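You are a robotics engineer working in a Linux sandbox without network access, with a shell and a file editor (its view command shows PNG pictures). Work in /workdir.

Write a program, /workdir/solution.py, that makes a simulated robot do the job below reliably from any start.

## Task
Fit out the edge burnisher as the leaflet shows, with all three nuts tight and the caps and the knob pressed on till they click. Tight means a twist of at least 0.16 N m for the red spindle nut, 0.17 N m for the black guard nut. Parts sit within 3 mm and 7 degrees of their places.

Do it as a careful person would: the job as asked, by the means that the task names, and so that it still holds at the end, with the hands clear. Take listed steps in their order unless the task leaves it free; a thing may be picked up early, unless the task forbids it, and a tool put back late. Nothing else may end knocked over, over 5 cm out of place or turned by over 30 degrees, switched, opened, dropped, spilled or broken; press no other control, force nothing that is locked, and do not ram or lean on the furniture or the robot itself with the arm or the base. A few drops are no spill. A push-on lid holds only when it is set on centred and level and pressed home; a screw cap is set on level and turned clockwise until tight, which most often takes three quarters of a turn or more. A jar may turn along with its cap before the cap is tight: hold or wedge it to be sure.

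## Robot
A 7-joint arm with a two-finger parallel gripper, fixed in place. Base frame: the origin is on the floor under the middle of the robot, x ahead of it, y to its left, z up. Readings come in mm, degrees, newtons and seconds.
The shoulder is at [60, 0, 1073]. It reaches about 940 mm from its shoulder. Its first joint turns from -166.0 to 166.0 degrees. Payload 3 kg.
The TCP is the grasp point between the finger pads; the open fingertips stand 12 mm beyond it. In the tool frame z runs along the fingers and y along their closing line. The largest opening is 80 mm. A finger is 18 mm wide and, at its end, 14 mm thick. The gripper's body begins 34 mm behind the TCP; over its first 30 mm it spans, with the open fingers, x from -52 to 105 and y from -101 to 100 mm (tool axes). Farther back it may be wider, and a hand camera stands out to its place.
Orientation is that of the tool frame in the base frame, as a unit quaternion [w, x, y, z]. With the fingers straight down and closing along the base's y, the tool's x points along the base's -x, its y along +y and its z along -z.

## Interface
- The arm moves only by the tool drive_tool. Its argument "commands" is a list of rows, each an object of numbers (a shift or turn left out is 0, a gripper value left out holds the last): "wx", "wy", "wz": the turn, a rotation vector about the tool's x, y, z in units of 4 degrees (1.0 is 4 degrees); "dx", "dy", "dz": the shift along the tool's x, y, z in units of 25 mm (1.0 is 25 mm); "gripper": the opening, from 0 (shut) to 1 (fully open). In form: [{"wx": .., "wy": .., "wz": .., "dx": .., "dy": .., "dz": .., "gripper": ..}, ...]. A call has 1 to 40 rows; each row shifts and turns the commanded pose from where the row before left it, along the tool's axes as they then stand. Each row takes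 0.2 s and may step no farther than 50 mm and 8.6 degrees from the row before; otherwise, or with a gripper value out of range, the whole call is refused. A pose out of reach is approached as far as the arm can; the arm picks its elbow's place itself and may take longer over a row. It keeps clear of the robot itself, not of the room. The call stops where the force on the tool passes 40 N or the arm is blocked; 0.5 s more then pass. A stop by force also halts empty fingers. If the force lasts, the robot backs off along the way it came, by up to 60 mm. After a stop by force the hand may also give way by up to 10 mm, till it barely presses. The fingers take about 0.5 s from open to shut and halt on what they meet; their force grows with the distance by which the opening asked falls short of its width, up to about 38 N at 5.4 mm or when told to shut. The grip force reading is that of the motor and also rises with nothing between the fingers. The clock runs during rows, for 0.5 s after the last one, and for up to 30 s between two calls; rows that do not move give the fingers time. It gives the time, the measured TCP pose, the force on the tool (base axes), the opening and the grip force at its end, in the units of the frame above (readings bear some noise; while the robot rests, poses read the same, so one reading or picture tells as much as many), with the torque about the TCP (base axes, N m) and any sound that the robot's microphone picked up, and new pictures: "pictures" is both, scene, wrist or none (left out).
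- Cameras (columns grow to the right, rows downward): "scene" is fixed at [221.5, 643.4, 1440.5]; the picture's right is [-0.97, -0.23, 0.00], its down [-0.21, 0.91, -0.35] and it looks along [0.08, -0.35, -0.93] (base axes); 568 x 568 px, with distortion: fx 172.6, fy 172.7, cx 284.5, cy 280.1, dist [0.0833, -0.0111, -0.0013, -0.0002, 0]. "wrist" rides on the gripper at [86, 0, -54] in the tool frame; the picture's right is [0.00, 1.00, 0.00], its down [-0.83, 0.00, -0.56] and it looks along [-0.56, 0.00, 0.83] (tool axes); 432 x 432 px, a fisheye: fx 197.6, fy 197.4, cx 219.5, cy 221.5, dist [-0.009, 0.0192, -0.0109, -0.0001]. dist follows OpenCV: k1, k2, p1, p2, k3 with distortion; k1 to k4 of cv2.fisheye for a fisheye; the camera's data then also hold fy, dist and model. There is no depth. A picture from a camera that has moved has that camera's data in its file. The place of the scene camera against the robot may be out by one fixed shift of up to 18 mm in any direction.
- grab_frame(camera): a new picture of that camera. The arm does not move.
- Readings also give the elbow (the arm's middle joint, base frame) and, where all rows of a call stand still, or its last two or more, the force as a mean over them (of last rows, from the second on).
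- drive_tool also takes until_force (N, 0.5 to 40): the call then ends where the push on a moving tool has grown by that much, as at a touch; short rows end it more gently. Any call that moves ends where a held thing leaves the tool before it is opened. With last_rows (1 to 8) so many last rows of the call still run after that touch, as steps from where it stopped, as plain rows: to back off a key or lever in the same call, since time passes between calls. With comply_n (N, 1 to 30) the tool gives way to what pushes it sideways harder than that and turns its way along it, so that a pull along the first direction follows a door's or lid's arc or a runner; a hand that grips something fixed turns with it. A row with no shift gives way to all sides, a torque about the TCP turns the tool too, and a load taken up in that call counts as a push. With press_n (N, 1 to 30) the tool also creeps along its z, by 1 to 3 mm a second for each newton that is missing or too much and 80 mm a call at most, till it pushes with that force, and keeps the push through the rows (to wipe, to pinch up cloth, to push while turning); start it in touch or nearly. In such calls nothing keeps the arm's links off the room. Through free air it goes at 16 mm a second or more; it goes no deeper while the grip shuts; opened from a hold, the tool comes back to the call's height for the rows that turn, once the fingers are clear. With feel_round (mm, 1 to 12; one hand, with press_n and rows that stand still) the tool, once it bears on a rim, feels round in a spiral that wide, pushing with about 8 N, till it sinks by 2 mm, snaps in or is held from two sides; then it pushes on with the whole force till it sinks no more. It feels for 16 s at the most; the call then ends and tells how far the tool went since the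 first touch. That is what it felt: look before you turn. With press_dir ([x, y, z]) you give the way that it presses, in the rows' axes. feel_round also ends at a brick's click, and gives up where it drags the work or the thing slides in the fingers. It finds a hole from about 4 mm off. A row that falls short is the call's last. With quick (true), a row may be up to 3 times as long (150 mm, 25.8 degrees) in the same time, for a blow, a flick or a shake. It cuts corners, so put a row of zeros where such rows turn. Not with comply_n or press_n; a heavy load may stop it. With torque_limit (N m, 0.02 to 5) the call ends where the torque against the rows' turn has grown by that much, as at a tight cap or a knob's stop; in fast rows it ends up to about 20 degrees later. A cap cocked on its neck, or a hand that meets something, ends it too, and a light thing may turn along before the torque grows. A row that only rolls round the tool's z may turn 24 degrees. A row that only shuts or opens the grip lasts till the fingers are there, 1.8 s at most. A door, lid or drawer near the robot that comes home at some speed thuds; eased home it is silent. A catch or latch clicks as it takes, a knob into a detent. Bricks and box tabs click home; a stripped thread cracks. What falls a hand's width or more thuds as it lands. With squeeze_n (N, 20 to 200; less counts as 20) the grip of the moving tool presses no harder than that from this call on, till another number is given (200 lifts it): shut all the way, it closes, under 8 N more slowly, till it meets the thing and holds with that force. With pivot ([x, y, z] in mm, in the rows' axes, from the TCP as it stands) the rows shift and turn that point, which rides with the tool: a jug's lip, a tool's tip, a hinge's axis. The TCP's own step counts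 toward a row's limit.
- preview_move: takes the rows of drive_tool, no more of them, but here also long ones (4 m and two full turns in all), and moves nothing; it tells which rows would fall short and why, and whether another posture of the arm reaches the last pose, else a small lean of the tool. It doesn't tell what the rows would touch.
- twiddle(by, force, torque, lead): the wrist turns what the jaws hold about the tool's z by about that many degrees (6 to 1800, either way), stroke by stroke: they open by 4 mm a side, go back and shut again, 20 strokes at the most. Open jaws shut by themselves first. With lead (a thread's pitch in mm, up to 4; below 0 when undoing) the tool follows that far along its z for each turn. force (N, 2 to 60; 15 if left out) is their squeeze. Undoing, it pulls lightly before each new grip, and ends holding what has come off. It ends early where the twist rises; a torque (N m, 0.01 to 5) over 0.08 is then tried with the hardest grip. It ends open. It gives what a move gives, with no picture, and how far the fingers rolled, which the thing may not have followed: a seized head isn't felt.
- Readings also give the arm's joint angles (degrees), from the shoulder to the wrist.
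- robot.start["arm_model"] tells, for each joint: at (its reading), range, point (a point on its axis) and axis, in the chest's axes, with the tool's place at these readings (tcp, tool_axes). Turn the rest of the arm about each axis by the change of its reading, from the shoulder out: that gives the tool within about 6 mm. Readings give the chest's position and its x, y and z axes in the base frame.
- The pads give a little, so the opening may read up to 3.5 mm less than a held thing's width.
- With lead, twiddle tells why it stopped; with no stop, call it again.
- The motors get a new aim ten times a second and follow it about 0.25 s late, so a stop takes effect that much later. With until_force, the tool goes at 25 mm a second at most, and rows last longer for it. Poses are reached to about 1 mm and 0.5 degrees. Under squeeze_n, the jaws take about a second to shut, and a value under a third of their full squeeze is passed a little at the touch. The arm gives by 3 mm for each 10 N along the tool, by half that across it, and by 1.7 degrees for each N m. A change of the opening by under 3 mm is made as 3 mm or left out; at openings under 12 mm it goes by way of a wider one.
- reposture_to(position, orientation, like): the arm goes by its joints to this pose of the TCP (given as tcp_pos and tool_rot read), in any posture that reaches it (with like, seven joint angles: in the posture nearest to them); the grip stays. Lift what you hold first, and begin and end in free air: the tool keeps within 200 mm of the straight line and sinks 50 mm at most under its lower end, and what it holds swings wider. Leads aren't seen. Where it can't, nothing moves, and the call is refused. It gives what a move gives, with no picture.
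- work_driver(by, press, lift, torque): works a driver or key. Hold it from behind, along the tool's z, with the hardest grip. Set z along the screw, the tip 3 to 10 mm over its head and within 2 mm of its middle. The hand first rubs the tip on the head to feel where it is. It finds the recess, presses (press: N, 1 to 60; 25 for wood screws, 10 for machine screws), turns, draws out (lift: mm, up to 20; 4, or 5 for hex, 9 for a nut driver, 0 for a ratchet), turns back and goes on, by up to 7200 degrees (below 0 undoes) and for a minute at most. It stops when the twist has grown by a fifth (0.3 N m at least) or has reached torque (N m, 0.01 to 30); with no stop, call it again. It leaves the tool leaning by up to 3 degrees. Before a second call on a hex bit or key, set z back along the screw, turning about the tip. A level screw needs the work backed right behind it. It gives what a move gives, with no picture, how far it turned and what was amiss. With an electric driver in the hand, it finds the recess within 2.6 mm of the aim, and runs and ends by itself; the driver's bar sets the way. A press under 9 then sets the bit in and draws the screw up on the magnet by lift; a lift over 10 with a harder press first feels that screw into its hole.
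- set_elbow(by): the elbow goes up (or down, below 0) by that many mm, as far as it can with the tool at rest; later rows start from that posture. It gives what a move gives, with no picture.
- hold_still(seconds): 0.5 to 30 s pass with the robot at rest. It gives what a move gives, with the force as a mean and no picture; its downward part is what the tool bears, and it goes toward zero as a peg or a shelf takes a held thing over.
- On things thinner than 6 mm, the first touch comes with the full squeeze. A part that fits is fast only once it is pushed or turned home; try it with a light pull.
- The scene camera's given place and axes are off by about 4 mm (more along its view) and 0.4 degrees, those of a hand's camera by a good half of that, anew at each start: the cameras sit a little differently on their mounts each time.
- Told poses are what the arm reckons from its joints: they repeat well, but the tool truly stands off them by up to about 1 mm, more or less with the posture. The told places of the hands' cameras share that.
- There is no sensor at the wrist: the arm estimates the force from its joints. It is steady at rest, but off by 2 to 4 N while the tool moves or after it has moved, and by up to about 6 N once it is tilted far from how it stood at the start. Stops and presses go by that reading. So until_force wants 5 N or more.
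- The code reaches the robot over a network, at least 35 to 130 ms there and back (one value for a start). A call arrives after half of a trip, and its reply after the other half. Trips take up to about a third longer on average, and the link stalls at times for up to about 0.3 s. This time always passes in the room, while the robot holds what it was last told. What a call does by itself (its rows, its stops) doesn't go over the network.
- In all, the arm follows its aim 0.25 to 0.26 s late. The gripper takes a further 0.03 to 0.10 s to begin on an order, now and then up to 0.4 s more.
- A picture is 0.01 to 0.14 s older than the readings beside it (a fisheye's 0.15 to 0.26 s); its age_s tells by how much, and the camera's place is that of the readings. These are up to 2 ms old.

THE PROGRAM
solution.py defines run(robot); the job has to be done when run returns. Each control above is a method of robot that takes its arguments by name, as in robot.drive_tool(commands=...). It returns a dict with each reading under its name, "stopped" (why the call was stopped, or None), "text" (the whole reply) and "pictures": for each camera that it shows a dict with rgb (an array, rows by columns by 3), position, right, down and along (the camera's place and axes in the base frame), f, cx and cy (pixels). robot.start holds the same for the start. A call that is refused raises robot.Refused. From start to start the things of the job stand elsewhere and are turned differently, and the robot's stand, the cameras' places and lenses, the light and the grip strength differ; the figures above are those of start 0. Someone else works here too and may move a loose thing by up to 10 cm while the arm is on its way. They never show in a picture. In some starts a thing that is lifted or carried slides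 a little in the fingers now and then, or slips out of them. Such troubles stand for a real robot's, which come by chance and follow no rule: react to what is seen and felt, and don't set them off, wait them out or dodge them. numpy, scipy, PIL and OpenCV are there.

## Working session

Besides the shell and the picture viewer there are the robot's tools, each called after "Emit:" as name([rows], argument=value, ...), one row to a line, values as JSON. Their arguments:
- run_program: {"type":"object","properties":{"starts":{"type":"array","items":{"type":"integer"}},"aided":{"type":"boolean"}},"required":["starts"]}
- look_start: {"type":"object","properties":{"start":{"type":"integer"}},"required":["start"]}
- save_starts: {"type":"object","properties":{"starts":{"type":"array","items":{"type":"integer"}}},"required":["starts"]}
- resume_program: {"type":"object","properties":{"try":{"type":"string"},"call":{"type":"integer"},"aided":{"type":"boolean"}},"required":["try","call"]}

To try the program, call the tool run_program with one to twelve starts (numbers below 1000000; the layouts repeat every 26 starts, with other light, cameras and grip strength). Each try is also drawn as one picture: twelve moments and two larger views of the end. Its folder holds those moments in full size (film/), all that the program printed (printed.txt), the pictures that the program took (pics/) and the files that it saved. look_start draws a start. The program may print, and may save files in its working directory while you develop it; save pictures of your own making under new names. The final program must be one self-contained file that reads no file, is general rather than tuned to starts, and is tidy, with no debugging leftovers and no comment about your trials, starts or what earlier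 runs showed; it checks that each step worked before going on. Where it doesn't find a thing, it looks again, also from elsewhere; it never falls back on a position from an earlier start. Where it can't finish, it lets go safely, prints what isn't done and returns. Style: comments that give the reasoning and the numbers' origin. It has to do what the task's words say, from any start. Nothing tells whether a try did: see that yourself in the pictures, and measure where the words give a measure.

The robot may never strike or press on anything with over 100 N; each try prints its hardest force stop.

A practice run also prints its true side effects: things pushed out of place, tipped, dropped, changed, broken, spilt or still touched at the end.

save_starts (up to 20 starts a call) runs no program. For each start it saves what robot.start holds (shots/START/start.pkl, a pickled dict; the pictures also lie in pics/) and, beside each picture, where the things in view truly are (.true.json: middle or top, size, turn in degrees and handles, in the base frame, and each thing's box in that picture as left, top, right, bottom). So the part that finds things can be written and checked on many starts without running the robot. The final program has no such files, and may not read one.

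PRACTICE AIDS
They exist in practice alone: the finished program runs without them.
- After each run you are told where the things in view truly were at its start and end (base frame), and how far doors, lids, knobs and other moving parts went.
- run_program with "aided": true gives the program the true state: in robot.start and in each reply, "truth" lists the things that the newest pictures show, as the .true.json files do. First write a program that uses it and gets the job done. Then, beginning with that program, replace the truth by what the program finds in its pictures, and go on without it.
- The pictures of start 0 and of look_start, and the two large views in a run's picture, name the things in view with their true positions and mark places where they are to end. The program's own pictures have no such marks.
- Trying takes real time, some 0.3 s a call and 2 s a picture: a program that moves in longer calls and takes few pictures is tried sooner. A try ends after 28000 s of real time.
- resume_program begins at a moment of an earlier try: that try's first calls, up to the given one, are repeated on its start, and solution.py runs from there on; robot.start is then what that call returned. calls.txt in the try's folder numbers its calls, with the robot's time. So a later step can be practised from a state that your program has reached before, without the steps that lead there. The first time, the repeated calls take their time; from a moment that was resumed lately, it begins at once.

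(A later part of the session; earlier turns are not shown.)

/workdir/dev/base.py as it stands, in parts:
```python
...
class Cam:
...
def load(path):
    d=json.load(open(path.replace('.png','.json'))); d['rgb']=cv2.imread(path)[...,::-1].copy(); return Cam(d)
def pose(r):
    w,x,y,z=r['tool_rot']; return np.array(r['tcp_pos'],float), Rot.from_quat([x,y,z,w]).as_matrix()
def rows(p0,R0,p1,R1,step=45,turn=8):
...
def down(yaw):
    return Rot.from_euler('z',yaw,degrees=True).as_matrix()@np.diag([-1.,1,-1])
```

```bash
cd /workdir; cut -c1-420 runs/004_start0/printed.txt
```

```text
[ 289.5  154.  -156.8] err [-0.5  0.6 -0.2] [-0.04  0.11  0.08] [0.4, 1.2, 0.9] None [4.1, 30.3, 44.9, 98.6, -23.9, 61.3, 19.1] 2.4 0.77
raw [544.6, 440.1, 990.1] [0.001, -0.321, 0.947, 0.001] [0.8, 0.4, 0.4] 3.2
raw [544.6, 440.1, 990.1] [0.001, -0.321, 0.947, 0.001] [0.8, 0.5, 0.4] 3.9
raw [544.6, 440.1, 990.0] [0.001, -0.321, 0.947, 0.001] [0.7, 0.4, 0.3] 4.7
[ 0.4 -0.1  0. ] err [ 0.5  0.5 -0.2] [ 0.15 -0.07  0.34] [0.8, 0.0, 0.6] None [4.0, 30.3, 44.9, 98.6, -24.0, 61.0, 18.8] 5.4 0.28
[-0.5 -0.5  0.2] err [-0.3 -0.7  0. ] [-0.43 -0.15 -0.28] [2.2, 1.0, 0.6] None [4.2, 30.1, 44.7, 98.7, -24.1, 61.3, 19.4] 6.2 0.47
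[0.3 0.7 0. ] err [0.2 0.1 0.1] [0.4  0.26 0.34] [1.3, 0.6, -0.3] None [3.8, 30.3, 45.0, 98.7, -23.5, 61.0, 18.4] 7.0 0.28
[ 4.8 -0.1 -0.1] err [0.2 0.1 0.3] [-0.22  0.29 -0.17] [0.0, -0.5, -0.2] None [4.5, 31.0, 44.4, 97.3, -24.0, 61.9, 18.8] 7.7 0.29
[-0.2  4.9 -0.3] err [-0.6  0.1  0.4] [-0.03 -0.25 -0.17] [0.2, -1.3, -0.6] None [5.1, 31.2, 44.2, 97.1, -24.5, 61.6, 19.5] 8.5 0.28
[ 0.6 -0.1 -5.4] err [ 0.3  0.4 -0.3] [-0.03 -0.25 -0.17] [0.8, -1.1, 0.2] None [5.4, 31.7, 43.9, 97.2, -24.8, 61.0, 19.6] 9.2 0.28
[-5.3 -5.4  5.3] err [ 0.2 -0.5 -0.5] [-0.07  0.22  0.45] [1.1, 0.4, -1.2] None [4.2, 30.3, 44.6, 98.5, -23.8, 61.3, 18.6] 10.0 0.29
[0.3 0.5 0.5] err [ 0.1 -0.5  0.4] [-0.18  0.18 -0.17] [1.2, 0.9, -1.4] None [4.3, 30.2, 44.5, 98.4, -23.6, 61.4, 19.0] 10.8 0.29
[ 0.4  0.5 -0.4] err [-0.3  0.6  0.4] [ 0.51 -0.07 -0.17] [0.9, 0.8, -1.1] None [4.1, 30.1, 44.6, 98.9, -23.6, 60.4, 19.0] 11.5 0.5
[ 0.8 -0.6 -0.4] err [-0.4  0.  -0.6] [-0.03 -0.25  0.45] [2.1, 1.3, 0.3] None [4.3, 30.1, 44.5, 98.8, -24.0, 60.7, 18.7] 12.3 0.28
[-0.1  0.   0.6] err [ 0.1 -0.1  0.3] [-0.22  0.29 -0.17] [1.9, 0.5, -0.3] None [4.4, 30.3, 44.5, 98.3, -23.7, 61.5, 18.9] 13.0 0.29
[-0.6  0.1 -0.3] err [0.5 0.2 0.1] [ 0.   -0.36 -0.17] [1.9, 0.5, 0.3] None [4.4, 30.1, 44.4, 98.8, -23.9, 60.8, 19.2] 13.9 0.33
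[-1.  -0.2 -0.1] err [-0.2 -0.2 -0.6] [-0.18  0.18 -0.17] [1.3, 0.3, 0.6] None [4.4, 30.2, 44.5, 98.5, -23.6, 61.3, 19.0] 14.7 0.29
raw [544.8, 439.8, 989.5] [-0.002, -0.322, 0.947, -0.001] [1.3, 0.5, 0.6] 15.5
raw [544.1, 438.8, 989.9] [-0.002, -0.322, 0.947, -0.001] [1.6, -0.2, -0.4] 16.2
raw [544.0, 438.9, 989.8] [-0.002, -0.322, 0.947, -0.001] [1.6, -0.2, -0.4] 17.0
raw [543.1, 438.7, 990.1] [-0.002, -0.322, 0.947, -0.001] [1.7, 0.3, -0.7] 17.8
raw [543.1, 438.6, 989.9] [-0.002, -0.322, 0.947, -0.001] [1.6, 0.2, -0.7] 18.5
raw [543.1, 439.7, 989.7] [-0.002, -0.322, 0.947, -0.001] [1.6, -0.3, 0.1] 19.3
raw [543.0, 439.7, 989.8] [-0.002, -0.322, 0.947, -0.001] [1.6, -0.2, 0.1] 20.0
raw [541.8, 440.5, 990.0] [-0.002, -0.322, 0.947, -0.001] [1.9, -0.9, 0.1] 20.8
[ 64.4 -79.6   0. ] err [ 0.3  0.1 -1. ] [0.47 0.4  0.34] [1.1, 1.2, 0.6] None [-4.5, 30.2, 44.4, 98.7, -23.1, 60.9, 9.3] 21.9 0.41
raw [606.8, 360.6, 989.1] [-0.002, -0.326, 0.945, 0.003] [1.1, 1.0, -0.1] 23.5
[-0.6  0.3  0.9] err [ 0.7 -0.3  0.3] [-0.14 -0.29 -0.17] [1.8, -0.3, -1.6] None [-4.1, 29.7, 44.0, 98.9, -23.6, 60.7, 10.3] 24.3 0.27
[-123.1  158.5   -0.3] err [-0.6  0.3  0.3] [0.   0.   0.19] [1.2, -0.2, 0.5] None [13.1, 33.8, 45.9, 94.4, -26.6, 63.3, 28.6] 27.6 1.05
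raw [483.4, 519.3, 990.5] [0.0, -0.325, 0.946, 0.001] [0.8, -0.1, 0.7] 29.2
[ 0.4 -0.2 -0.5] err [-0.4  0.2  0.4] [0.11 0.04 0.19] [0.7, -0.2, 0.6] None [13.1, 33.8, 46.0, 94.5, -26.5, 63.3, 28.6] 29.9 0.27
{'stopped': None, 'text': 'would fall short: row 1 (row 1: the arm is stretched; short by 621.0 mm and 0.0 degrees; no clear posture reaches the last pose from here)', 'would fall short': 'row 1 (row 1: the arm is stretched; short by 621.0 mm and 0.0 degrees; no clear posture reaches the last pose from here)', 'truth': [{'name': 'steel drive collar', 'centre': [521.0, 209.0, 745.0], 'size': [36.0, 36.0, 10.0], 'yaw':
{'stopped': None, 'text': 'every row is in reach', 'every row is in reach': '', 'truth': [{'name': 'steel drive collar', 'centre': [521.0, 209.0, 745.0], 'size': [36.0, 36.0, 10.0], 'yaw': -31.0, 'tilt': 0, 'foot_top_z': [740.0, 750.0]}, {'name': 'white felt wheel', 'centre': [315.0, 477.0, 748.0], 'size': [56.0, 56.0, 16.0], 'yaw': 31.0, 'tilt': 0, 'foot_top_z': [740.0, 756.0]}, {'name': 'brass wheel spacer', 'centr
time: 31.1
tcp_pos: [483.4, 519.3, 990.4]
tool_rot: [0.0, -0.325, 0.946, 0.001]
contact_force: [0.6, -0.2, 0.7]
mean force: [0.7, -0.18, 0.68]
wrist_torque: [-0.03, -0.03, -0.05]
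gripper_width: 79.9
grasp_force: 0.0
joint angles: [13.1, 33.8, 46.0, 94.5, -26.5, 63.3, 28.6]
elbow: [264.1, 108.2, 1304.0]
chest position: [0.1, -0.1, 1073.0]
chest axes: [[1.0, 0.0, 0.0], [0.0, 1.0, 0.0], [0.0, 0.0, 1.0]]
[ 61.6 -79.3 -50.4] err [-0.2 -0.9 -0.7] [-0.16  0.2  -0.45] [1.5, 1.4, -0.7] None [17.3, 29.3, 28.2, 101.5, -16.7, 53.4, 105.3] 34.5 1.39
[0.2 0.9 0.7] err [-0.3 -0.1  0. ] [-0.02 -0.34 -0.07] [0.0, -1.1, 0.7] None [11.9, 31.0, 34.7, 101.4, -21.5, 54.1, 62.8] 36.6 1.17
[0.3 0.1 0. ] err [ 0.1  0.2 -0.3] [ 0.43  0.15 -0.03] [0.8, -0.7, 1.4] None [4.8, 34.3, 43.3, 100.8, -27.4, 55.9, 21.1] 38.8 1.12
[-0.1 -0.2  0.3] err [ 0.8 -0.2  0.7] [-0.25 -0.07  0.05] [0.1, 0.5, -0.9] None [-0.9, 38.2, 51.0, 99.9, -34.5, 58.9, -19.9] 41.0 1.08
[-0.8  0.2 -0.7] err [-0.2  0.1  0.1] [-0.26 -0.   -0.04] [0.4, -1.7, 0.4] None [-5.7, 43.1, 58.2, 99.2, -41.3, 62.1, -61.2] 43.1 1.3
[ 0.2 -0.1 -0.1] err [-0.5  0.3  0. ] [ 0.23 -0.01  0.16] [-0.1, -0.3, -0.3] None [-9.2, 47.3, 63.7, 99.1, -46.9, 64.5, -103.6] 45.3 1.08
[ 0.5 -0.3  0. ] err [ 0.7  0.  -0.1] [-0.11 -0.04  0.34] [2.0, 2.1, -1.0] None [-11.9, 52.6, 69.2, 98.2, -53.0, 68.6, -146.0] 47.5 1.08
[-0.7  0.  50.1] err [-0.4  0.1  1. ] [ 0.05  0.1  -0.55] [0.9, 0.3, -0.8] None [-7.1, 38.8, 60.7, 97.6, -36.7, 66.0, -63.2] 50.5 1.03
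[ 0.4 -0.1 -1. ] err [-0.3  0.1 -0.8] [ 0.11  0.04 -0.28] [1.4, -0.3, 0.4] None [2.7, 30.9, 46.5, 98.7, -25.1, 61.4, 20.0] 53.4 0.95
[-145.8  139.7 -119.2] err [-0.9 -1.2 -0.6] [-0.18  0.18  0.34] [1.1, 0.7, -0.3] None [24.8, 44.0, 41.0, 97.2, -35.0, 52.6, 41.9] 55.6 1.32
[  0.    0.  120.6] err [-1.5 -0.8  0.6] [-0.03 -0.25  0.34] [1.2, 0.6, -0.7] None [21.8, 33.5, 46.2, 94.8, -26.9, 63.1, 37.6] 56.8 0.4
[ 87.3 -58.7 -50.6] err [ 0.5  0.6 -1.2] [-0.15  0.07 -0.17] [0.3, 0.2, -0.8] None [14.6, 37.5, 43.4, 96.2, -29.6, 58.4, 30.6] 58.3 0.86
[ 0.   0.  51.2] err [ 0.3 -0.3  0.4] [-0.15  0.07 -0.17] [3.2, -0.2, -0.4] None [13.6, 33.6, 45.3, 94.2, -26.2, 63.4, 28.6] 59.3 0.34
[ 121.6 -158.5  -50.4] err [ 0.6  0.2 -0.3] [ 0.33  0.11 -0.03] [1.8, 1.4, -0.2] None [-3.4, 34.0, 42.5, 100.8, -26.9, 55.7, 12.1] 61.3 1.16
[ 0.   0.  50.3] err [-1.  -0.1  0.4] [-0.07 -0.51  0.34] [-0.4, 0.1, -0.3] None [-4.4, 29.7, 44.4, 99.2, -23.9, 60.4, 10.0] 62.2 0.35
[  37.9  -97.6 -120.4] err [-1.   0.3 -1. ] [0.18 0.18 0.08] [1.5, 0.5, -1.5] None [-10.5, 37.8, 38.2, 105.5, -30.5, 47.5, 5.4] 64.0 0.94
[  0.   0. 121.] err [0.2 1.1 0.7] [-0.29  0.14 -0.42] [-0.2, -0.1, 1.5] None [-13.9, 26.8, 43.7, 102.4, -21.4, 59.6, 0.5] 65.3 0.45
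[  80.3 -104.2 -120.7] err [ 0.9  0.2 -1. ] [ 0.04 -0.11 -0.03] [0.0, -0.4, -0.1] None [-15.6, 43.5, 34.9, 94.2, -29.9, 51.9, -7.0] 67.0 1.16
[  0.   0. 121.] err [-0.5 -0.4 -0.6] [ 0.04 -0.11  0.08] [1.5, 2.3, 0.6] None [-19.2, 34.3, 40.7, 91.0, -24.2, 63.7, -10.3] 68.2 0.41
[ 36.4  39.6 -89.4] err [0.  0.7 0.8] [0.1  0.13 0.17] [1.2, -0.5, 0.7] None [-7.0, 47.3, 31.4, 79.9, -26.1, 60.1, 14.0] 69.8 0.93
[ -60.  -140.7  -50.8] err [ 0.3 -1.1 -0.1] [-0.1  -0.23  0.16] [0.0, -0.1, 0.4] None [-21.9, 37.3, 29.5, 105.2, -25.6, 44.0, 16.1] 71.5 0.93
{'name': 'black guard nut', 'centre': [864.0, 77.0, 747.0], 'size': [25.0, 25.0, 15.0], 'yaw': -113.0, 'tilt': 0, 'foot_top_z': [740.0, 755.0]}
{'name': 'black top flange', 'centre': [380.0, 313.0, 744.0], 'size': [32.0, 32.0, 9.0], 'yaw': 64.0, 'tilt': 0, 'foot_top_z': [740.0, 749.0]}
{'name': 'blue axle cap', 'centre': [410.0, 276.0, 746.0], 'size': [16.0, 16.0, 13.0], 'yaw': 175.0, 'tilt': 0, 'foot_top_z': [740.0, 753.0]}
{'name': 'brass wax socket', 'centre': [708.0, 20.0, 758.0], 'size': [28.0, 28.0, 36.0], 'yaw': 76.0, 'tilt': 0, 'foot_top_z': [740.0, 776.0]}
{'name': 'brass wheel spacer', 'centre': [150.0, 783.0, 745.0], 'size': [24.0, 23.0, 10.0], 'yaw': -28.0, 'tilt': 0, 'foot_top_z': [740.0, 750.0]}
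{'name': 'dark wide-groove wheel', 'centre': [400.0, 409.0, 751.0], 'size': [54.0, 54.0, 22.0], 'yaw': 95.0, 'tilt': 0, 'foot_top_z': [740.0, 762.0]}
{'name': 'grey dust pan', 'centre': [442.0, 687.0, 757.0], 'size': [80.0, 103.0, 34.0], 'yaw': -47.0, 'tilt': 0, 'foot_top_z': [740.0, 774.0]}
{'name': 'orange wax stick', 'centre': [672.0, 188.0, 766.0], 'size': [21.0, 21.0, 52.0], 'yaw': 105.0, 'tilt': 0, 'foot_top_z': [740.0, 792.0]}
{'name': 'pale three-groove wheel', 'centre': [213.0, 500.0, 751.0], 'size': [46.0, 46.0, 22.0], 'yaw': -117.0, 'tilt': 0, 'foot_top_z': [740.0, 762.0]}
{'name': 'red spindle nut', 'centre': [300.0, 573.0, 747.0], 'size': [30.0, 30.0, 15.0], 'yaw': 13.0, 'tilt': 0, 'foot_top_z': [740.0, 755.0]}
{'name': 'steel drive collar', 'centre': [521.0, 209.0, 745.0], 'size': [36.0, 36.0, 10.0], 'yaw': -31.0, 'tilt': 0, 'foot_top_z': [740.0, 750.0]}
{'name': 'steel guide axle', 'centre': [642.0, 18.0, 773.0], 'size': [18.0, 18.0, 67.0], 'yaw': -50.0, 'tilt': 0, 'foot_top_z': [740.0, 807.0]}
{'name': 'steel guide axle', 'centre': [867.0, 169.0, 773.0], 'size': [18.0, 18.0, 67.0], 'yaw': -64.0, 'tilt': 0, 'foot_top_z': [740.0, 807.0]}
{'name': 'white felt wheel', 'centre': [315.0, 477.0, 748.0], 'size': [56.0, 56.0, 16.0], 'yaw': 31.0, 'tilt': 0, 'foot_top_z': [740.0, 756.0]}
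{'name': 'white guide spool', 'centre': [595.0, 252.0, 756.0], 'size': [26.0, 25.0, 32.0], 'yaw': -173.0, 'tilt': 0, 'foot_top_z': [740.0, 772.0]}
{'name': 'white guide spool', 'centre': [634.0, 589.0, 756.0], 'size': [26.0, 25.0, 32.0], 'yaw': -153.0, 'tilt': 0, 'foot_top_z': [740.0, 772.0]}
{'name': 'yellow guard', 'centre': [776.0, 376.0, 786.0], 'size': [170.0, 30.0, 92.0], 'yaw': -41.0, 'tilt': 0, 'foot_top_z': [740.0, 832.0]}
```

```bash
cd /workdir && cat > solution.py <<'EOF'
import sys; sys.path.insert(0,'/workdir/dev')
from base import *
import time
def run(robot):
    st={'r':robot.start}
    p0,R0=pose(robot.start)
    def raw(rr,**k):
        r=robot.drive_tool(commands=rr,**k); st['r']=r
        p,R=pose(r)
        return np.round(R0.T@(p-p0),1), np.round(np.degrees(Rot.from_matrix(R0.T@R).as_rotvec()),1), r['joint angles']
    for key in ('dx','dz'):
      c=0
      for s in [.15]*14+[-.15]*14:
        c+=s; print(key,round(c,2),*raw([{key:s/25}]))
    c=0
    for s in [.1]*10+[-.1]*10:
        c+=s; print('wx',round(c,2),*raw([{'wx':s/4}]))
    for i in range(5):
        print('out',*raw([{'dx':-1,'dy':.5,'dz':.3}]*2)); print('back',*raw([{'dx':1,'dy':-.5,'dz':-.3}]*2))
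    for i in range(4):
        print('out uf',*raw([{'dz':.4}]*2,until_force=8)); print('back',*raw([{'dz':-.4}]*2,until_force=8))
EOF
python3 -c "
import cv2,numpy as np,glob
fs=sorted(glob.glob('runs/004_start0/pics/*wrist.png'))[1:]; print(len(fs))
ims=[cv2.resize(cv2.imread(fs[i]),None,fx=1.45,fy=1.45,interpolation=cv2.INTER_CUBIC) for i in (0,2,6,7,10,11)]
cv2.imwrite('/tmp/a.png',np.clip(np.vstack([np.hstack(ims[i:i+3]) for i in range(0,6,3)])*1.6,0,255).astype(np.uint8))
"
```

```text
14
```

Emit:
run_program(starts=[0])

```text
start 0: the program ran to its end; ended at 79 s after 94 calls; force stops 0; side effects: none; picture: runs/005_start0/film.png
truly, at the start (base frame, mm): steel drive collar middle [521.0, 209.0, 745.0], turned -31.0 degrees; white felt wheel middle [315.0, 477.0, 748.0], turned 31.0 degrees; brass wheel spacer middle [150.0, 783.0, 745.0], turned -28.0 degrees; dark wide-groove wheel middle [400.0, 409.0, 751.0], turned 95.0 degrees; pale three-groove wheel middle [213.0, 500.0, 751.0], turned -117.0 degrees; black top flange middle [380.0, 313.0, 744.0], turned 64.0 degrees; grey dust pan middle [442.0, 687.0, 757.0], turned -47.0 degrees; yellow guard middle [776.0, 376.0, 786.0], turned -41.0 degrees; steel guide axle middle [867.0, 169.0, 773.0], turned -64.0 degrees; white guide spool middle [634.0, 589.0, 756.0], turned -153.0 degrees; steel guide axle middle [642.0, 18.0, 773.0], turned -50.0 degrees; white guide spool middle [595.0, 252.0, 756.0], turned -173.0 degrees; brass wax socket middle [708.0, 20.0, 758.0], turned 76.0 degrees; orange wax stick middle [672.0, 188.0, 766.0], turned 105.0 degrees; red spindle nut middle [300.0, 573.0, 747.0], turned 13.0 degrees; black guard nut middle [864.0, 77.0, 747.0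], turned -113.0 degrees
truly, at the end (base frame, mm): steel drive collar middle [521.0, 209.0, 745.0], turned -31.0 degrees; white felt wheel middle [315.0, 477.0, 748.0], turned 31.0 degrees; brass wheel spacer middle [150.0, 783.0, 745.0], turned -28.0 degrees; dark wide-groove wheel middle [400.0, 409.0, 751.0], turned 95.0 degrees; pale three-groove wheel middle [213.0, 500.0, 751.0], turned -117.0 degrees; black top flange middle [380.0, 313.0, 744.0], turned 64.0 degrees; grey dust pan middle [442.0, 687.0, 757.0], turned -47.0 degrees; yellow guard middle [776.0, 376.0, 786.0], turned -41.0 degrees; steel guide axle middle [867.0, 169.0, 773.0], turned -64.0 degrees; white guide spool middle [634.0, 589.0, 756.0], turned -153.0 degrees; steel guide axle middle [642.0, 18.0, 773.0], turned -50.0 degrees; white guide spool middle [595.0, 252.0, 756.0], turned -173.0 degrees; brass wax socket middle [708.0, 20.0, 758.0], turned 76.0 degrees; orange wax stick middle [672.0, 188.0, 766.0], turned 105.0 degrees; red spindle nut middle [300.0, 573.0, 747.0], turned 13.0 degrees; black guard nut middle [864.0, 77.0, 747.0], turned -113.0 degrees
6]
wx 0.8 [0.1 0.4 0. ] [ 0.5 -0.1  0. ] [8.1, -49.8, 35.8, 141.7, 26.3, 83.0, 29.6]
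wx 0.9 [0.2 0.5 0. ] [ 1.  -0.2  0. ] [8.0, -49.7, 36.1, 141.5, 25.9, 83.2, 29.8]
wx 1.0 [0.1 0.5 0. ] [ 0.9 -0.2  0. ] [8.0, -49.7, 36.1, 141.5, 26.0, 83.2, 29.8]
wx 0.9 [0.2 0.5 0. ] [ 0.9 -0.2  0. ] [8.0, -49.7, 36.1, 141.5, 26.0, 83.2, 29.8]
wx 0.8 [0.1 0.5 0. ] [ 0.9 -0.2  0. ] [8.0, -49.7, 36.1, 141.5, 26.0, 83.2, 29.8]
wx 0.7 [0.1 0.5 0. ] [ 0.9 -0.2  0. ] [8.0, -49.7, 36.1, 141.5, 26.0, 83.2, 29.8]
wx 0.6 [0.1 0.4 0. ] [ 0.3 -0.1  0. ] [8.1, -49.8, 35.8, 141.7, 26.3, 83.0, 29.6]
wx 0.5 [0.1 0.4 0. ] [ 0.5 -0.1  0. ] [8.1, -49.8, 35.8, 141.7, 26.3, 83.0, 29.6]
wx 0.4 [0.1 0.4 0. ] [ 0.5 -0.1  0. ] [8.1, -49.8, 35.8, 141.7, 26.3, 83.0, 29.6]
wx 0.3 [0.1 0.4 0. ] [ 0.5 -0.1  0. ] [8.1, -49.8, 35.8, 141.7, 26.3, 83.0, 29.6]
wx 0.2 [0.1 0.4 0. ] [ 0.5 -0.1  0. ] [8.1, -49.8, 35.8, 141.7, 26.3, 83.0, 29.6]
wx 0.1 [0.1 0.3 0. ] [0. 0. 0.] [8.2, -49.8, 35.5, 141.9, 26.6, 82.8, 29.4]
wx 0.0 [0.1 0.3 0. ] [0. 0. 0.] [8.2, -49.9, 35.5, 141.9, 26.6, 82.9, 29.4]
out [-49.6  24.7  14.9] [0.1 0.1 0. ] [3.1, -39.3, 39.7, 137.3, 24.7, 76.4, 29.6]
back [ 0.2 -0.1  0.6] [-0.2 -0.2  0. ] [8.9, -49.8, 35.1, 142.2, 26.4, 82.4, 29.7]
out [-50.1  24.6  15.1] [0.1 0.1 0. ] [2.7, -39.4, 40.0, 137.2, 24.8, 76.4, 29.4]
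back [0.3 0.  0.7] [-0.2 -0.2  0. ] [8.7, -49.9, 35.3, 142.2, 26.5, 82.5, 29.6]
out [-50.1  25.   15.3] [0.1 0.1 0. ] [2.4, -39.5, 40.2, 137.2, 25.0, 76.5, 29.3]
back [ 0.1 -0.1  0.2] [-0.2 -0.2  0. ] [8.3, -50.0, 35.5, 142.1, 26.7, 82.7, 29.4]
out [-49.4  25.3  15.2] [0.1 0.1 0. ] [3.1, -39.2, 39.8, 137.3, 24.7, 76.3, 29.7]
back [-0.1 -0.3  0.7] [-0.1 -0.1  0. ] [8.1, -50.1, 35.5, 142.2, 26.8, 82.7, 29.2]
out [-50.2  24.8  14.9] [0.  0.1 0. ] [2.8, -39.3, 39.9, 137.2, 24.8, 76.4, 29.5]
back [0.3 0.  0.1] [-0.2 -0.2  0. ] [8.7, -49.8, 35.2, 142.1, 26.5, 82.6, 29.7]
out uf [ 0.1  0.2 20.4] [0. 0. 0.] [8.4, -49.9, 36.9, 144.6, 27.8, 80.2, 29.1]
back [ 0.  -0.1  0.2] [0. 0. 0.] [8.2, -49.9, 35.6, 142.0, 26.7, 82.8, 29.4]
out uf [ 0.  0. 20.] [0. 0. 0.] [8.6, -49.8, 36.7, 144.6, 27.6, 80.1, 29.2]
back [-0.2 -0.1  0.3] [-0.1  0.   0. ] [8.4, -49.8, 35.4, 142.0, 26.5, 82.7, 29.5]
out uf [ 0.1 -0.1 20.3] [0. 0. 0.] [8.9, -49.6, 36.5, 144.7, 27.4, 80.0, 29.4]
back [0.  0.  0.3] [0. 0. 0.] [8.0, -50.1, 35.7, 142.0, 26.8, 83.0, 29.2]
out uf [-0.2 -0.2 20. ] [0. 0. 0.] [8.4, -49.9, 36.8, 144.6, 27.8, 80.2, 29.0]
back [-0.1 -0.5  0.2] [0. 0. 0.] [8.2, -49.9, 35.5, 142.0, 26.6, 82.8, 29.4]
```

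```bash
cd /workdir; cut -c1-120 runs/005_start0/printed.txt | awk 'NR<=28 || (NR>28 && NR<=56 && NR%2==0) || NR>56'
```

```text
dx 0.15 [0. 0. 0.] [0. 0. 0.] [8.2, -49.9, 35.6, 141.9, 26.7, 82.9, 29.4]
dx 0.3 [0. 0. 0.] [0. 0. 0.] [8.2, -49.9, 35.6, 141.9, 26.7, 82.9, 29.4]
dx 0.45 [0. 0. 0.] [0. 0. 0.] [8.2, -49.9, 35.6, 141.9, 26.7, 82.9, 29.4]
dx 0.6 [0. 0. 0.] [0. 0. 0.] [8.2, -49.9, 35.6, 141.9, 26.7, 82.9, 29.4]
dx 0.75 [0. 0. 0.] [0. 0. 0.] [8.2, -49.9, 35.6, 141.9, 26.7, 82.9, 29.4]
dx 0.9 [0. 0. 0.] [0. 0. 0.] [8.2, -49.9, 35.6, 141.9, 26.7, 82.9, 29.4]
dx 1.05 [ 1.2 -0.2  0.3] [0. 0. 0.] [8.3, -50.1, 35.5, 142.0, 26.7, 82.9, 29.4]
dx 1.2 [ 1.1 -0.2  0.3] [0. 0. 0.] [8.3, -50.1, 35.5, 142.0, 26.7, 82.9, 29.4]
dx 1.35 [ 1.1 -0.2  0.3] [0. 0. 0.] [8.3, -50.1, 35.5, 142.0, 26.7, 82.9, 29.4]
dx 1.5 [ 1.1 -0.2  0.3] [0. 0. 0.] [8.3, -50.1, 35.5, 142.0, 26.7, 82.9, 29.4]
dx 1.65 [ 1.1 -0.2  0.3] [0. 0. 0.] [8.3, -50.1, 35.5, 142.0, 26.7, 82.9, 29.4]
dx 1.8 [ 1.1 -0.2  0.3] [0. 0. 0.] [8.3, -50.1, 35.5, 142.0, 26.7, 82.9, 29.4]
dx 1.95 [ 1.1 -0.2  0.3] [0. 0. 0.] [8.3, -50.1, 35.5, 142.0, 26.7, 82.9, 29.4]
dx 2.1 [ 1.1 -0.2  0.3] [0. 0. 0.] [8.3, -50.1, 35.5, 142.0, 26.7, 82.9, 29.4]
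dx 1.95 [ 1.1 -0.2  0.3] [0. 0. 0.] [8.3, -50.1, 35.5, 142.0, 26.7, 82.9, 29.4]
dx 1.8 [ 1.1 -0.2  0.3] [0. 0. 0.] [8.3, -50.1, 35.5, 142.0, 26.7, 82.9, 29.4]
dx 1.65 [ 1.1 -0.2  0.3] [0. 0. 0.] [8.3, -50.1, 35.5, 142.0, 26.7, 82.9, 29.4]
dx 1.5 [ 1.1 -0.2  0.3] [0. 0. 0.] [8.3, -50.1, 35.5, 142.0, 26.7, 82.9, 29.4]
dx 1.35 [ 1.1 -0.2  0.3] [0. 0. 0.] [8.3, -50.1, 35.5, 142.0, 26.7, 82.9, 29.4]
dx 1.2 [ 1.1 -0.2  0.3] [0. 0. 0.] [8.3, -50.1, 35.5, 142.0, 26.7, 82.9, 29.4]
dx 1.05 [ 1.1 -0.2  0.3] [0. 0. 0.] [8.3, -50.1, 35.5, 142.0, 26.7, 82.9, 29.4]
dx 0.9 [ 1.1 -0.2  0.3] [0. 0. 0.] [8.3, -50.1, 35.5, 142.0, 26.7, 82.9, 29.4]
dx 0.75 [ 1.1 -0.2  0.3] [0. 0. 0.] [8.3, -50.1, 35.5, 142.0, 26.7, 82.9, 29.4]
dx 0.6 [0.2 0.1 0. ] [0. 0. 0.] [8.2, -49.9, 35.6, 142.0, 26.7, 82.9, 29.4]
dx 0.45 [0.4 0.1 0. ] [0. 0. 0.] [8.2, -50.0, 35.6, 142.0, 26.7, 82.9, 29.4]
dx 0.3 [0.4 0.1 0. ] [0. 0. 0.] [8.2, -50.0, 35.6, 142.0, 26.7, 82.9, 29.4]
dx 0.15 [0.4 0.1 0. ] [0. 0. 0.] [8.2, -50.0, 35.6, 142.0, 26.7, 82.9, 29.4]
dx 0.0 [0.4 0.1 0. ] [0. 0. 0.] [8.2, -50.0, 35.6, 142.0, 26.7, 82.9, 29.4]
dz 0.3 [0.4 0.1 0. ] [0. 0. 0.] [8.2, -50.0, 35.6, 142.0, 26.7, 82.9, 29.4]
dz 0.6 [0.4 0.1 0. ] [0. 0. 0.] [8.2, -50.0, 35.6, 142.0, 26.7, 82.9, 29.4]
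dz 0.9 [-0.1  0.3  0.5] [0. 0. 0.] [8.2, -49.9, 35.6, 142.0, 26.7, 82.8, 29.4]
dz 1.2 [-0.1  0.3  0.4] [0. 0. 0.] [8.2, -49.9, 35.6, 142.0, 26.7, 82.8, 29.4]
dz 1.5 [0.1 0.3 1.6] [0. 0. 0.] [8.2, -49.9, 35.7, 142.1, 26.7, 82.7, 29.4]
dz 1.8 [0.1 0.3 1.6] [0. 0. 0.] [8.2, -49.9, 35.7, 142.1, 26.7, 82.7, 29.4]
dz 2.1 [0.1 0.3 1.6] [0. 0. 0.] [8.2, -49.9, 35.7, 142.1, 26.7, 82.7, 29.4]
dz 1.8 [0.1 0.3 1.6] [0. 0. 0.] [8.2, -49.9, 35.7, 142.1, 26.7, 82.7, 29.4]
dz 1.5 [0.1 0.3 1.6] [0. 0. 0.] [8.2, -49.9, 35.7, 142.1, 26.7, 82.7, 29.4]
dz 1.2 [0.1 0.3 1.6] [0. 0. 0.] [8.2, -49.9, 35.7, 142.1, 26.7, 82.7, 29.4]
dz 0.9 [0.  0.2 0.9] [0. 0. 0.] [8.2, -49.9, 35.6, 142.0, 26.7, 82.7, 29.4]
dz 0.6 [0.  0.2 0.9] [0. 0. 0.] [8.2, -49.9, 35.6, 142.0, 26.7, 82.7, 29.4]
dz 0.3 [0.  0.2 0.9] [0. 0. 0.] [8.2, -49.9, 35.6, 142.0, 26.7, 82.7, 29.4]
dz 0.0 [0.1 0.3 0. ] [0. 0. 0.] [8.2, -49.9, 35.6, 141.9, 26.6, 82.9, 29.4]
wx 0.1 [0.1 0.3 0. ] [0. 0. 0.] [8.2, -49.9, 35.6, 141.9, 26.6, 82.9, 29.4]
wx 0.2 [0.1 0.3 0. ] [0. 0. 0.] [8.2, -49.9, 35.6, 141.9, 26.6, 82.9, 29.4]
wx 0.3 [0.1 0.3 0. ] [0. 0. 0.] [8.2, -49.9, 35.6, 141.9, 26.6, 82.9, 29.4]
wx 0.4 [0.2 0.4 0. ] [ 0.5 -0.1  0. ] [8.1, -49.8, 35.8, 141.7, 26.3, 83.0, 29.6]
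wx 0.5 [0.1 0.4 0. ] [ 0.5 -0.1  0. ] [8.1, -49.8, 35.8, 141.7, 26.3, 83.0, 29.6]
wx 0.6 [0.1 0.4 0. ] [ 0.5 -0.1  0. ] [8.1, -49.8, 35.8, 141.7, 26.3, 83.0, 29.6]
wx 0.7 [0.1 0.4 0. ] [ 0.5 -0.1  0. ] [8.1, -49.8, 35.8, 141.7, 26.3, 83.0, 29.6]
wx 0.8 [0.1 0.4 0. ] [ 0.5 -0.1  0. ] [8.1, -49.8, 35.8, 141.7, 26.3, 83.0, 29.6]
wx 0.9 [0.2 0.5 0. ] [ 1.  -0.2  0. ] [8.0, -49.7, 36.1, 141.5, 25.9, 83.2, 29.8]
wx 1.0 [0.1 0.5 0. ] [ 0.9 -0.2  0. ] [8.0, -49.7, 36.1, 141.5, 26.0, 83.2, 29.8]
wx 0.9 [0.2 0.5 0. ] [ 0.9 -0.2  0. ] [8.0, -49.7, 36.1, 141.5, 26.0, 83.2, 29.8]
wx 0.8 [0.1 0.5 0. ] [ 0.9 -0.2  0. ] [8.0, -49.7, 36.1, 141.5, 26.0, 83.2, 29.8]
wx 0.7 [0.1 0.5 0. ] [ 0.9 -0.2  0. ] [8.0, -49.7, 36.1, 141.5, 26.0, 83.2, 29.8]
wx 0.6 [0.1 0.4 0. ] [ 0.3 -0.1  0. ] [8.1, -49.8, 35.8, 141.7, 26.3, 83.0, 29.6]
wx 0.5 [0.1 0.4 0. ] [ 0.5 -0.1  0. ] [8.1, -49.8, 35.8, 141.7, 26.3, 83.0, 29.6]
wx 0.4 [0.1 0.4 0. ] [ 0.5 -0.1  0. ] [8.1, -49.8, 35.8, 141.7, 26.3, 83.0, 29.6]
wx 0.3 [0.1 0.4 0. ] [ 0.5 -0.1  0. ] [8.1, -49.8, 35.8, 141.7, 26.3, 83.0, 29.6]
wx 0.2 [0.1 0.4 0. ] [ 0.5 -0.1  0. ] [8.1, -49.8, 35.8, 141.7, 26.3, 83.0, 29.6]
wx 0.1 [0.1 0.3 0. ] [0. 0. 0.] [8.2, -49.8, 35.5, 141.9, 26.6, 82.8, 29.4]
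wx 0.0 [0.1 0.3 0. ] [0. 0. 0.] [8.2, -49.9, 35.5, 141.9, 26.6, 82.9, 29.4]
out [-49.6  24.7  14.9] [0.1 0.1 0. ] [3.1, -39.3, 39.7, 137.3, 24.7, 76.4, 29.6]
back [ 0.2 -0.1  0.6] [-0.2 -0.2  0. ] [8.9, -49.8, 35.1, 142.2, 26.4, 82.4, 29.7]
out [-50.1  24.6  15.1] [0.1 0.1 0. ] [2.7, -39.4, 40.0, 137.2, 24.8, 76.4, 29.4]
back [0.3 0.  0.7] [-0.2 -0.2  0. ] [8.7, -49.9, 35.3, 142.2, 26.5, 82.5, 29.6]
out [-50.1  25.   15.3] [0.1 0.1 0. ] [2.4, -39.5, 40.2, 137.2, 25.0, 76.5, 29.3]
back [ 0.1 -0.1  0.2] [-0.2 -0.2  0. ] [8.3, -50.0, 35.5, 142.1, 26.7, 82.7, 29.4]
out [-49.4  25.3  15.2] [0.1 0.1 0. ] [3.1, -39.2, 39.8, 137.3, 24.7, 76.3, 29.7]
back [-0.1 -0.3  0.7] [-0.1 -0.1  0. ] [8.1, -50.1, 35.5, 142.2, 26.8, 82.7, 29.2]
out [-50.2  24.8  14.9] [0.  0.1 0. ] [2.8, -39.3, 39.9, 137.2, 24.8, 76.4, 29.5]
back [0.3 0.  0.1] [-0.2 -0.2  0. ] [8.7, -49.8, 35.2, 142.1, 26.5, 82.6, 29.7]
out uf [ 0.1  0.2 20.4] [0. 0. 0.] [8.4, -49.9, 36.9, 144.6, 27.8, 80.2, 29.1]
back [ 0.  -0.1  0.2] [0. 0. 0.] [8.2, -49.9, 35.6, 142.0, 26.7, 82.8, 29.4]
out uf [ 0.  0. 20.] [0. 0. 0.] [8.6, -49.8, 36.7, 144.6, 27.6, 80.1, 29.2]
back [-0.2 -0.1  0.3] [-0.1  0.   0. ] [8.4, -49.8, 35.4, 142.0, 26.5, 82.7, 29.5]
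out uf [ 0.1 -0.1 20.3] [0. 0. 0.] [8.9, -49.6, 36.5, 144.7, 27.4, 80.0, 29.4]
back [0.  0.  0.3] [0. 0. 0.] [8.0, -50.1, 35.7, 142.0, 26.8, 83.0, 29.2]
out uf [-0.2 -0.2 20. ] [0. 0. 0.] [8.4, -49.9, 36.8, 144.6, 27.8, 80.2, 29.0]
back [-0.1 -0.5  0.2] [0. 0. 0.] [8.2, -49.9, 35.5, 142.0, 26.6, 82.8, 29.4]
```

View /tmp/a.png

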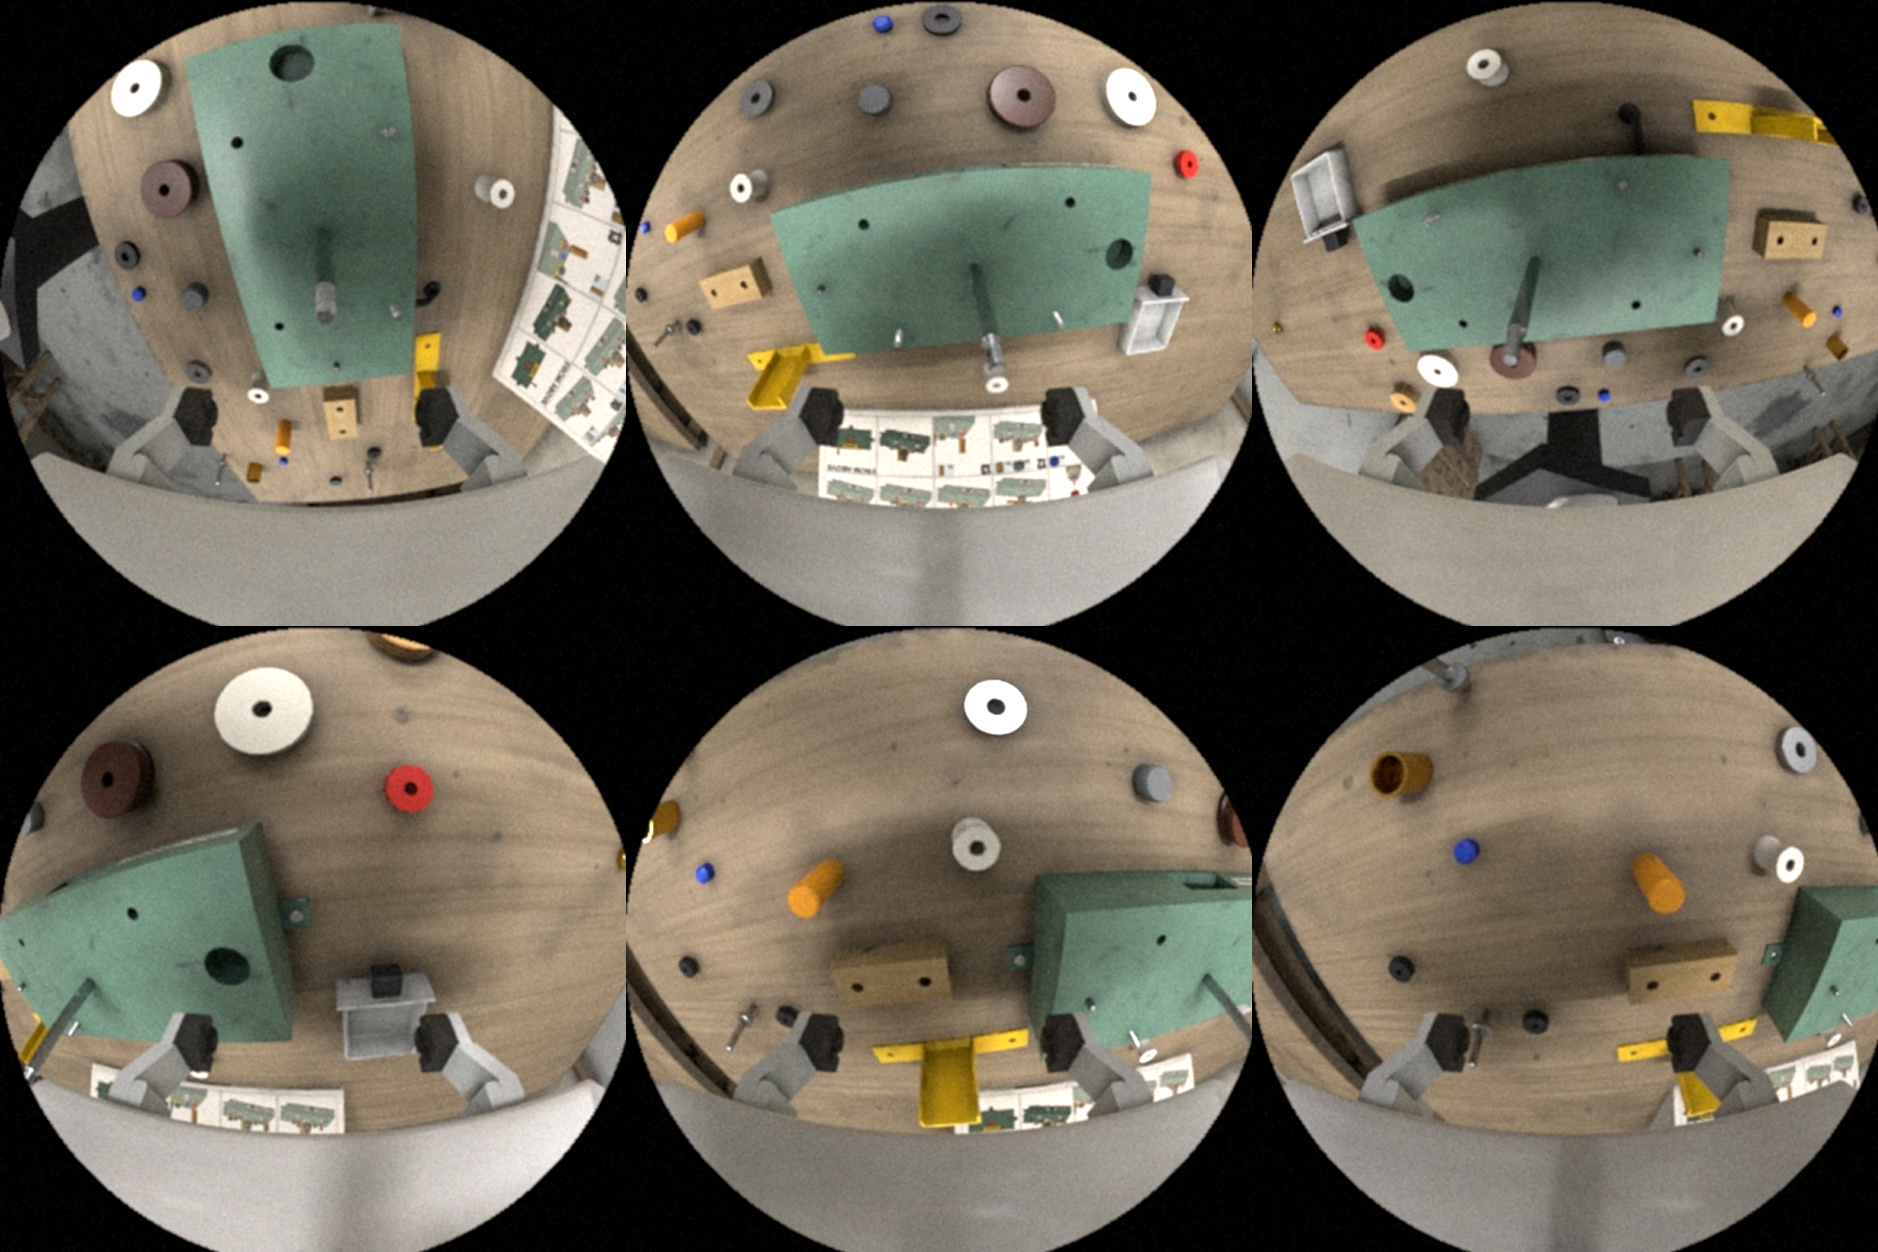

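```bash
cd /workdir && cat >> dev/base.py <<'EOF'
Z=np.array([0,0,1.])
def roty(a): return Rot.from_euler('y',a,degrees=True).as_matrix()
def dirv(a): return np.array([math.cos(math.radians(a)),math.sin(math.radians(a)),0])
class Arm:
    def __init__(s,robot):
        s.robot=robot; s.r=robot.start; s.p,s.R=pose(s.r); s.T={}; s.n=0
    def sync(s): s.p,s.R=pose(s.r)
    def say(s,tag=''):
        r=s.r; print(tag,r['time'],r['tcp_pos'],'F',r['contact_force'],'M',r['wrist_torque'],'w',r['gripper_width'],r['grasp_force'],r['stopped'],
          {k:v for k,v in r.items() if k not in ('stopped','text','time','tcp_pos','tool_rot','contact_force','wrist_torque','gripper_width','grasp_force','joint angles','elbow','chest position','chest axes','truth','pictures','mean force',"joints allow a turn about the tool's z of")})
    def go(s,p,R=None,step=45,grip=None,**k):
        p=np.array(p,float); R=s.R if R is None else R
        rr=rows(s.p,s.R,p,R,step=step)
        if grip is not None: rr[0]['gripper']=grip/80
        while rr:
            s.r=s.robot.drive_tool(commands=rr[:40],**k); rr=rr[40:]
            if s.r['stopped'] or 'out of reach' in s.r['text']: s.sync(); s.say('STOP'); return s.r
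        s.p,s.R=p,R
        return s.r
    def grip(s,w,**k):
        s.r=s.robot.drive_tool(commands=[{'gripper':w/80},{},{}],**k); return s.r
    def pic(s,tag,cam='wrist'):
        r=s.robot.grab_frame(camera=cam); d=r['pictures'][cam]
        for t in r.get('truth',[]): s.T[(t['name'],tuple(t['centre']))]=t
        d=dict(d); d['tcp']=s.r['tcp_pos']; d['rot']=s.r['tool_rot']; d['width']=s.r['gripper_width']
        pickle.dump(d,open(f'v{s.n:03d}_{tag}.pkl','wb')); s.n+=1
        return Cam(d)
def loadv(f): 
    d=pickle.load(open(f,'rb')); c=Cam(d); c.d=d; return c
def tile(ims,n,path='/tmp/a.png',gain=1.):
    ims=list(ims); h=max(i.shape[0] for i in ims); w=max(i.shape[1] for i in ims)
    ims=[np.pad(i,((0,h-i.shape[0]),(0,w-i.shape[1]),(0,0))) for i in ims]
    while len(ims)%n: ims.append(np.zeros_like(ims[0]))
    im=np.vstack([np.hstack(ims[i:i+n]) for i in range(0,len(ims),n)])
    cv2.imwrite(path,np.clip(im[...,::-1]*gain,0,255).astype(np.uint8))
EOF
cat > solution.py <<'EOF'
import sys; sys.path.insert(0,'/workdir/dev')
from base import *
def run(robot):
    a=Arm(robot)
    c=np.array([545,440,0.]); yaw=39; n=dirv(yaw); u=dirv(yaw-90)
    a.r=robot.reposture_to(position=list(c+Z*1000),orientation=[0,-math.sin(math.radians(yaw/2)),math.cos(math.radians(yaw/2)),0],like=[42,20,0,100,0,60,0]); a.sync(); print(a.r['text'])
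    for y in (-90,-45,0,45,90,135,180):
        a.go(c+Z*935,down(yaw+y)); a.go(a.p); a.pic(f'ring{y}'); print(a.r['joint angles'])
    a.go(c+Z*990,down(yaw+90)); a.go(c+Z*990,down(yaw))
    for du,dn,z,y in ((-115,-30,840,0),(115,-30,840,0),(115,20,840,90),(-115,20,840,-90),(0,-130,830,0),(-40,-110,800,0)):
        p=c+u*du+n*dn
        a.go(p+Z*990,down(yaw+y)); a.go(p+Z*z); a.go(a.p); a.pic('near'); a.go(p+Z*990)
    # parts from the side
    for name,p,z,y in (('pan',[442,687],800,-47+90),('pan',[442,687],800,-47+180),('guard',[776,376],865,49),('axle',[642,18],825,0),('socket',[708,20],825,60),('spacer',[150,783],775,80),('pale',[213,500],785,60),('dark',[400,409],785,39),('red',[300,573],775,60),('spool',[595,252],790,0),('knob',[473,318],775,39),('cap',[410,276],775,39),('nut',[820,180],830,10)):
        p=np.array(p+[0.]); a.go(p+Z*950,down(y)); a.go(p+Z*z); a.go(a.p); a.pic(name); a.go(p+Z*950)
    # the hand seen from the scene camera
    s=robot.start['pictures']['scene']; 
    for y in (60,105,150,195,15):
        a.go([300,560,1020],down(y)); a.go(a.p); a.pic('hand','scene')
    for k in sorted(a.T): print(a.T[k])
EOF
```

```text
(no output)
```

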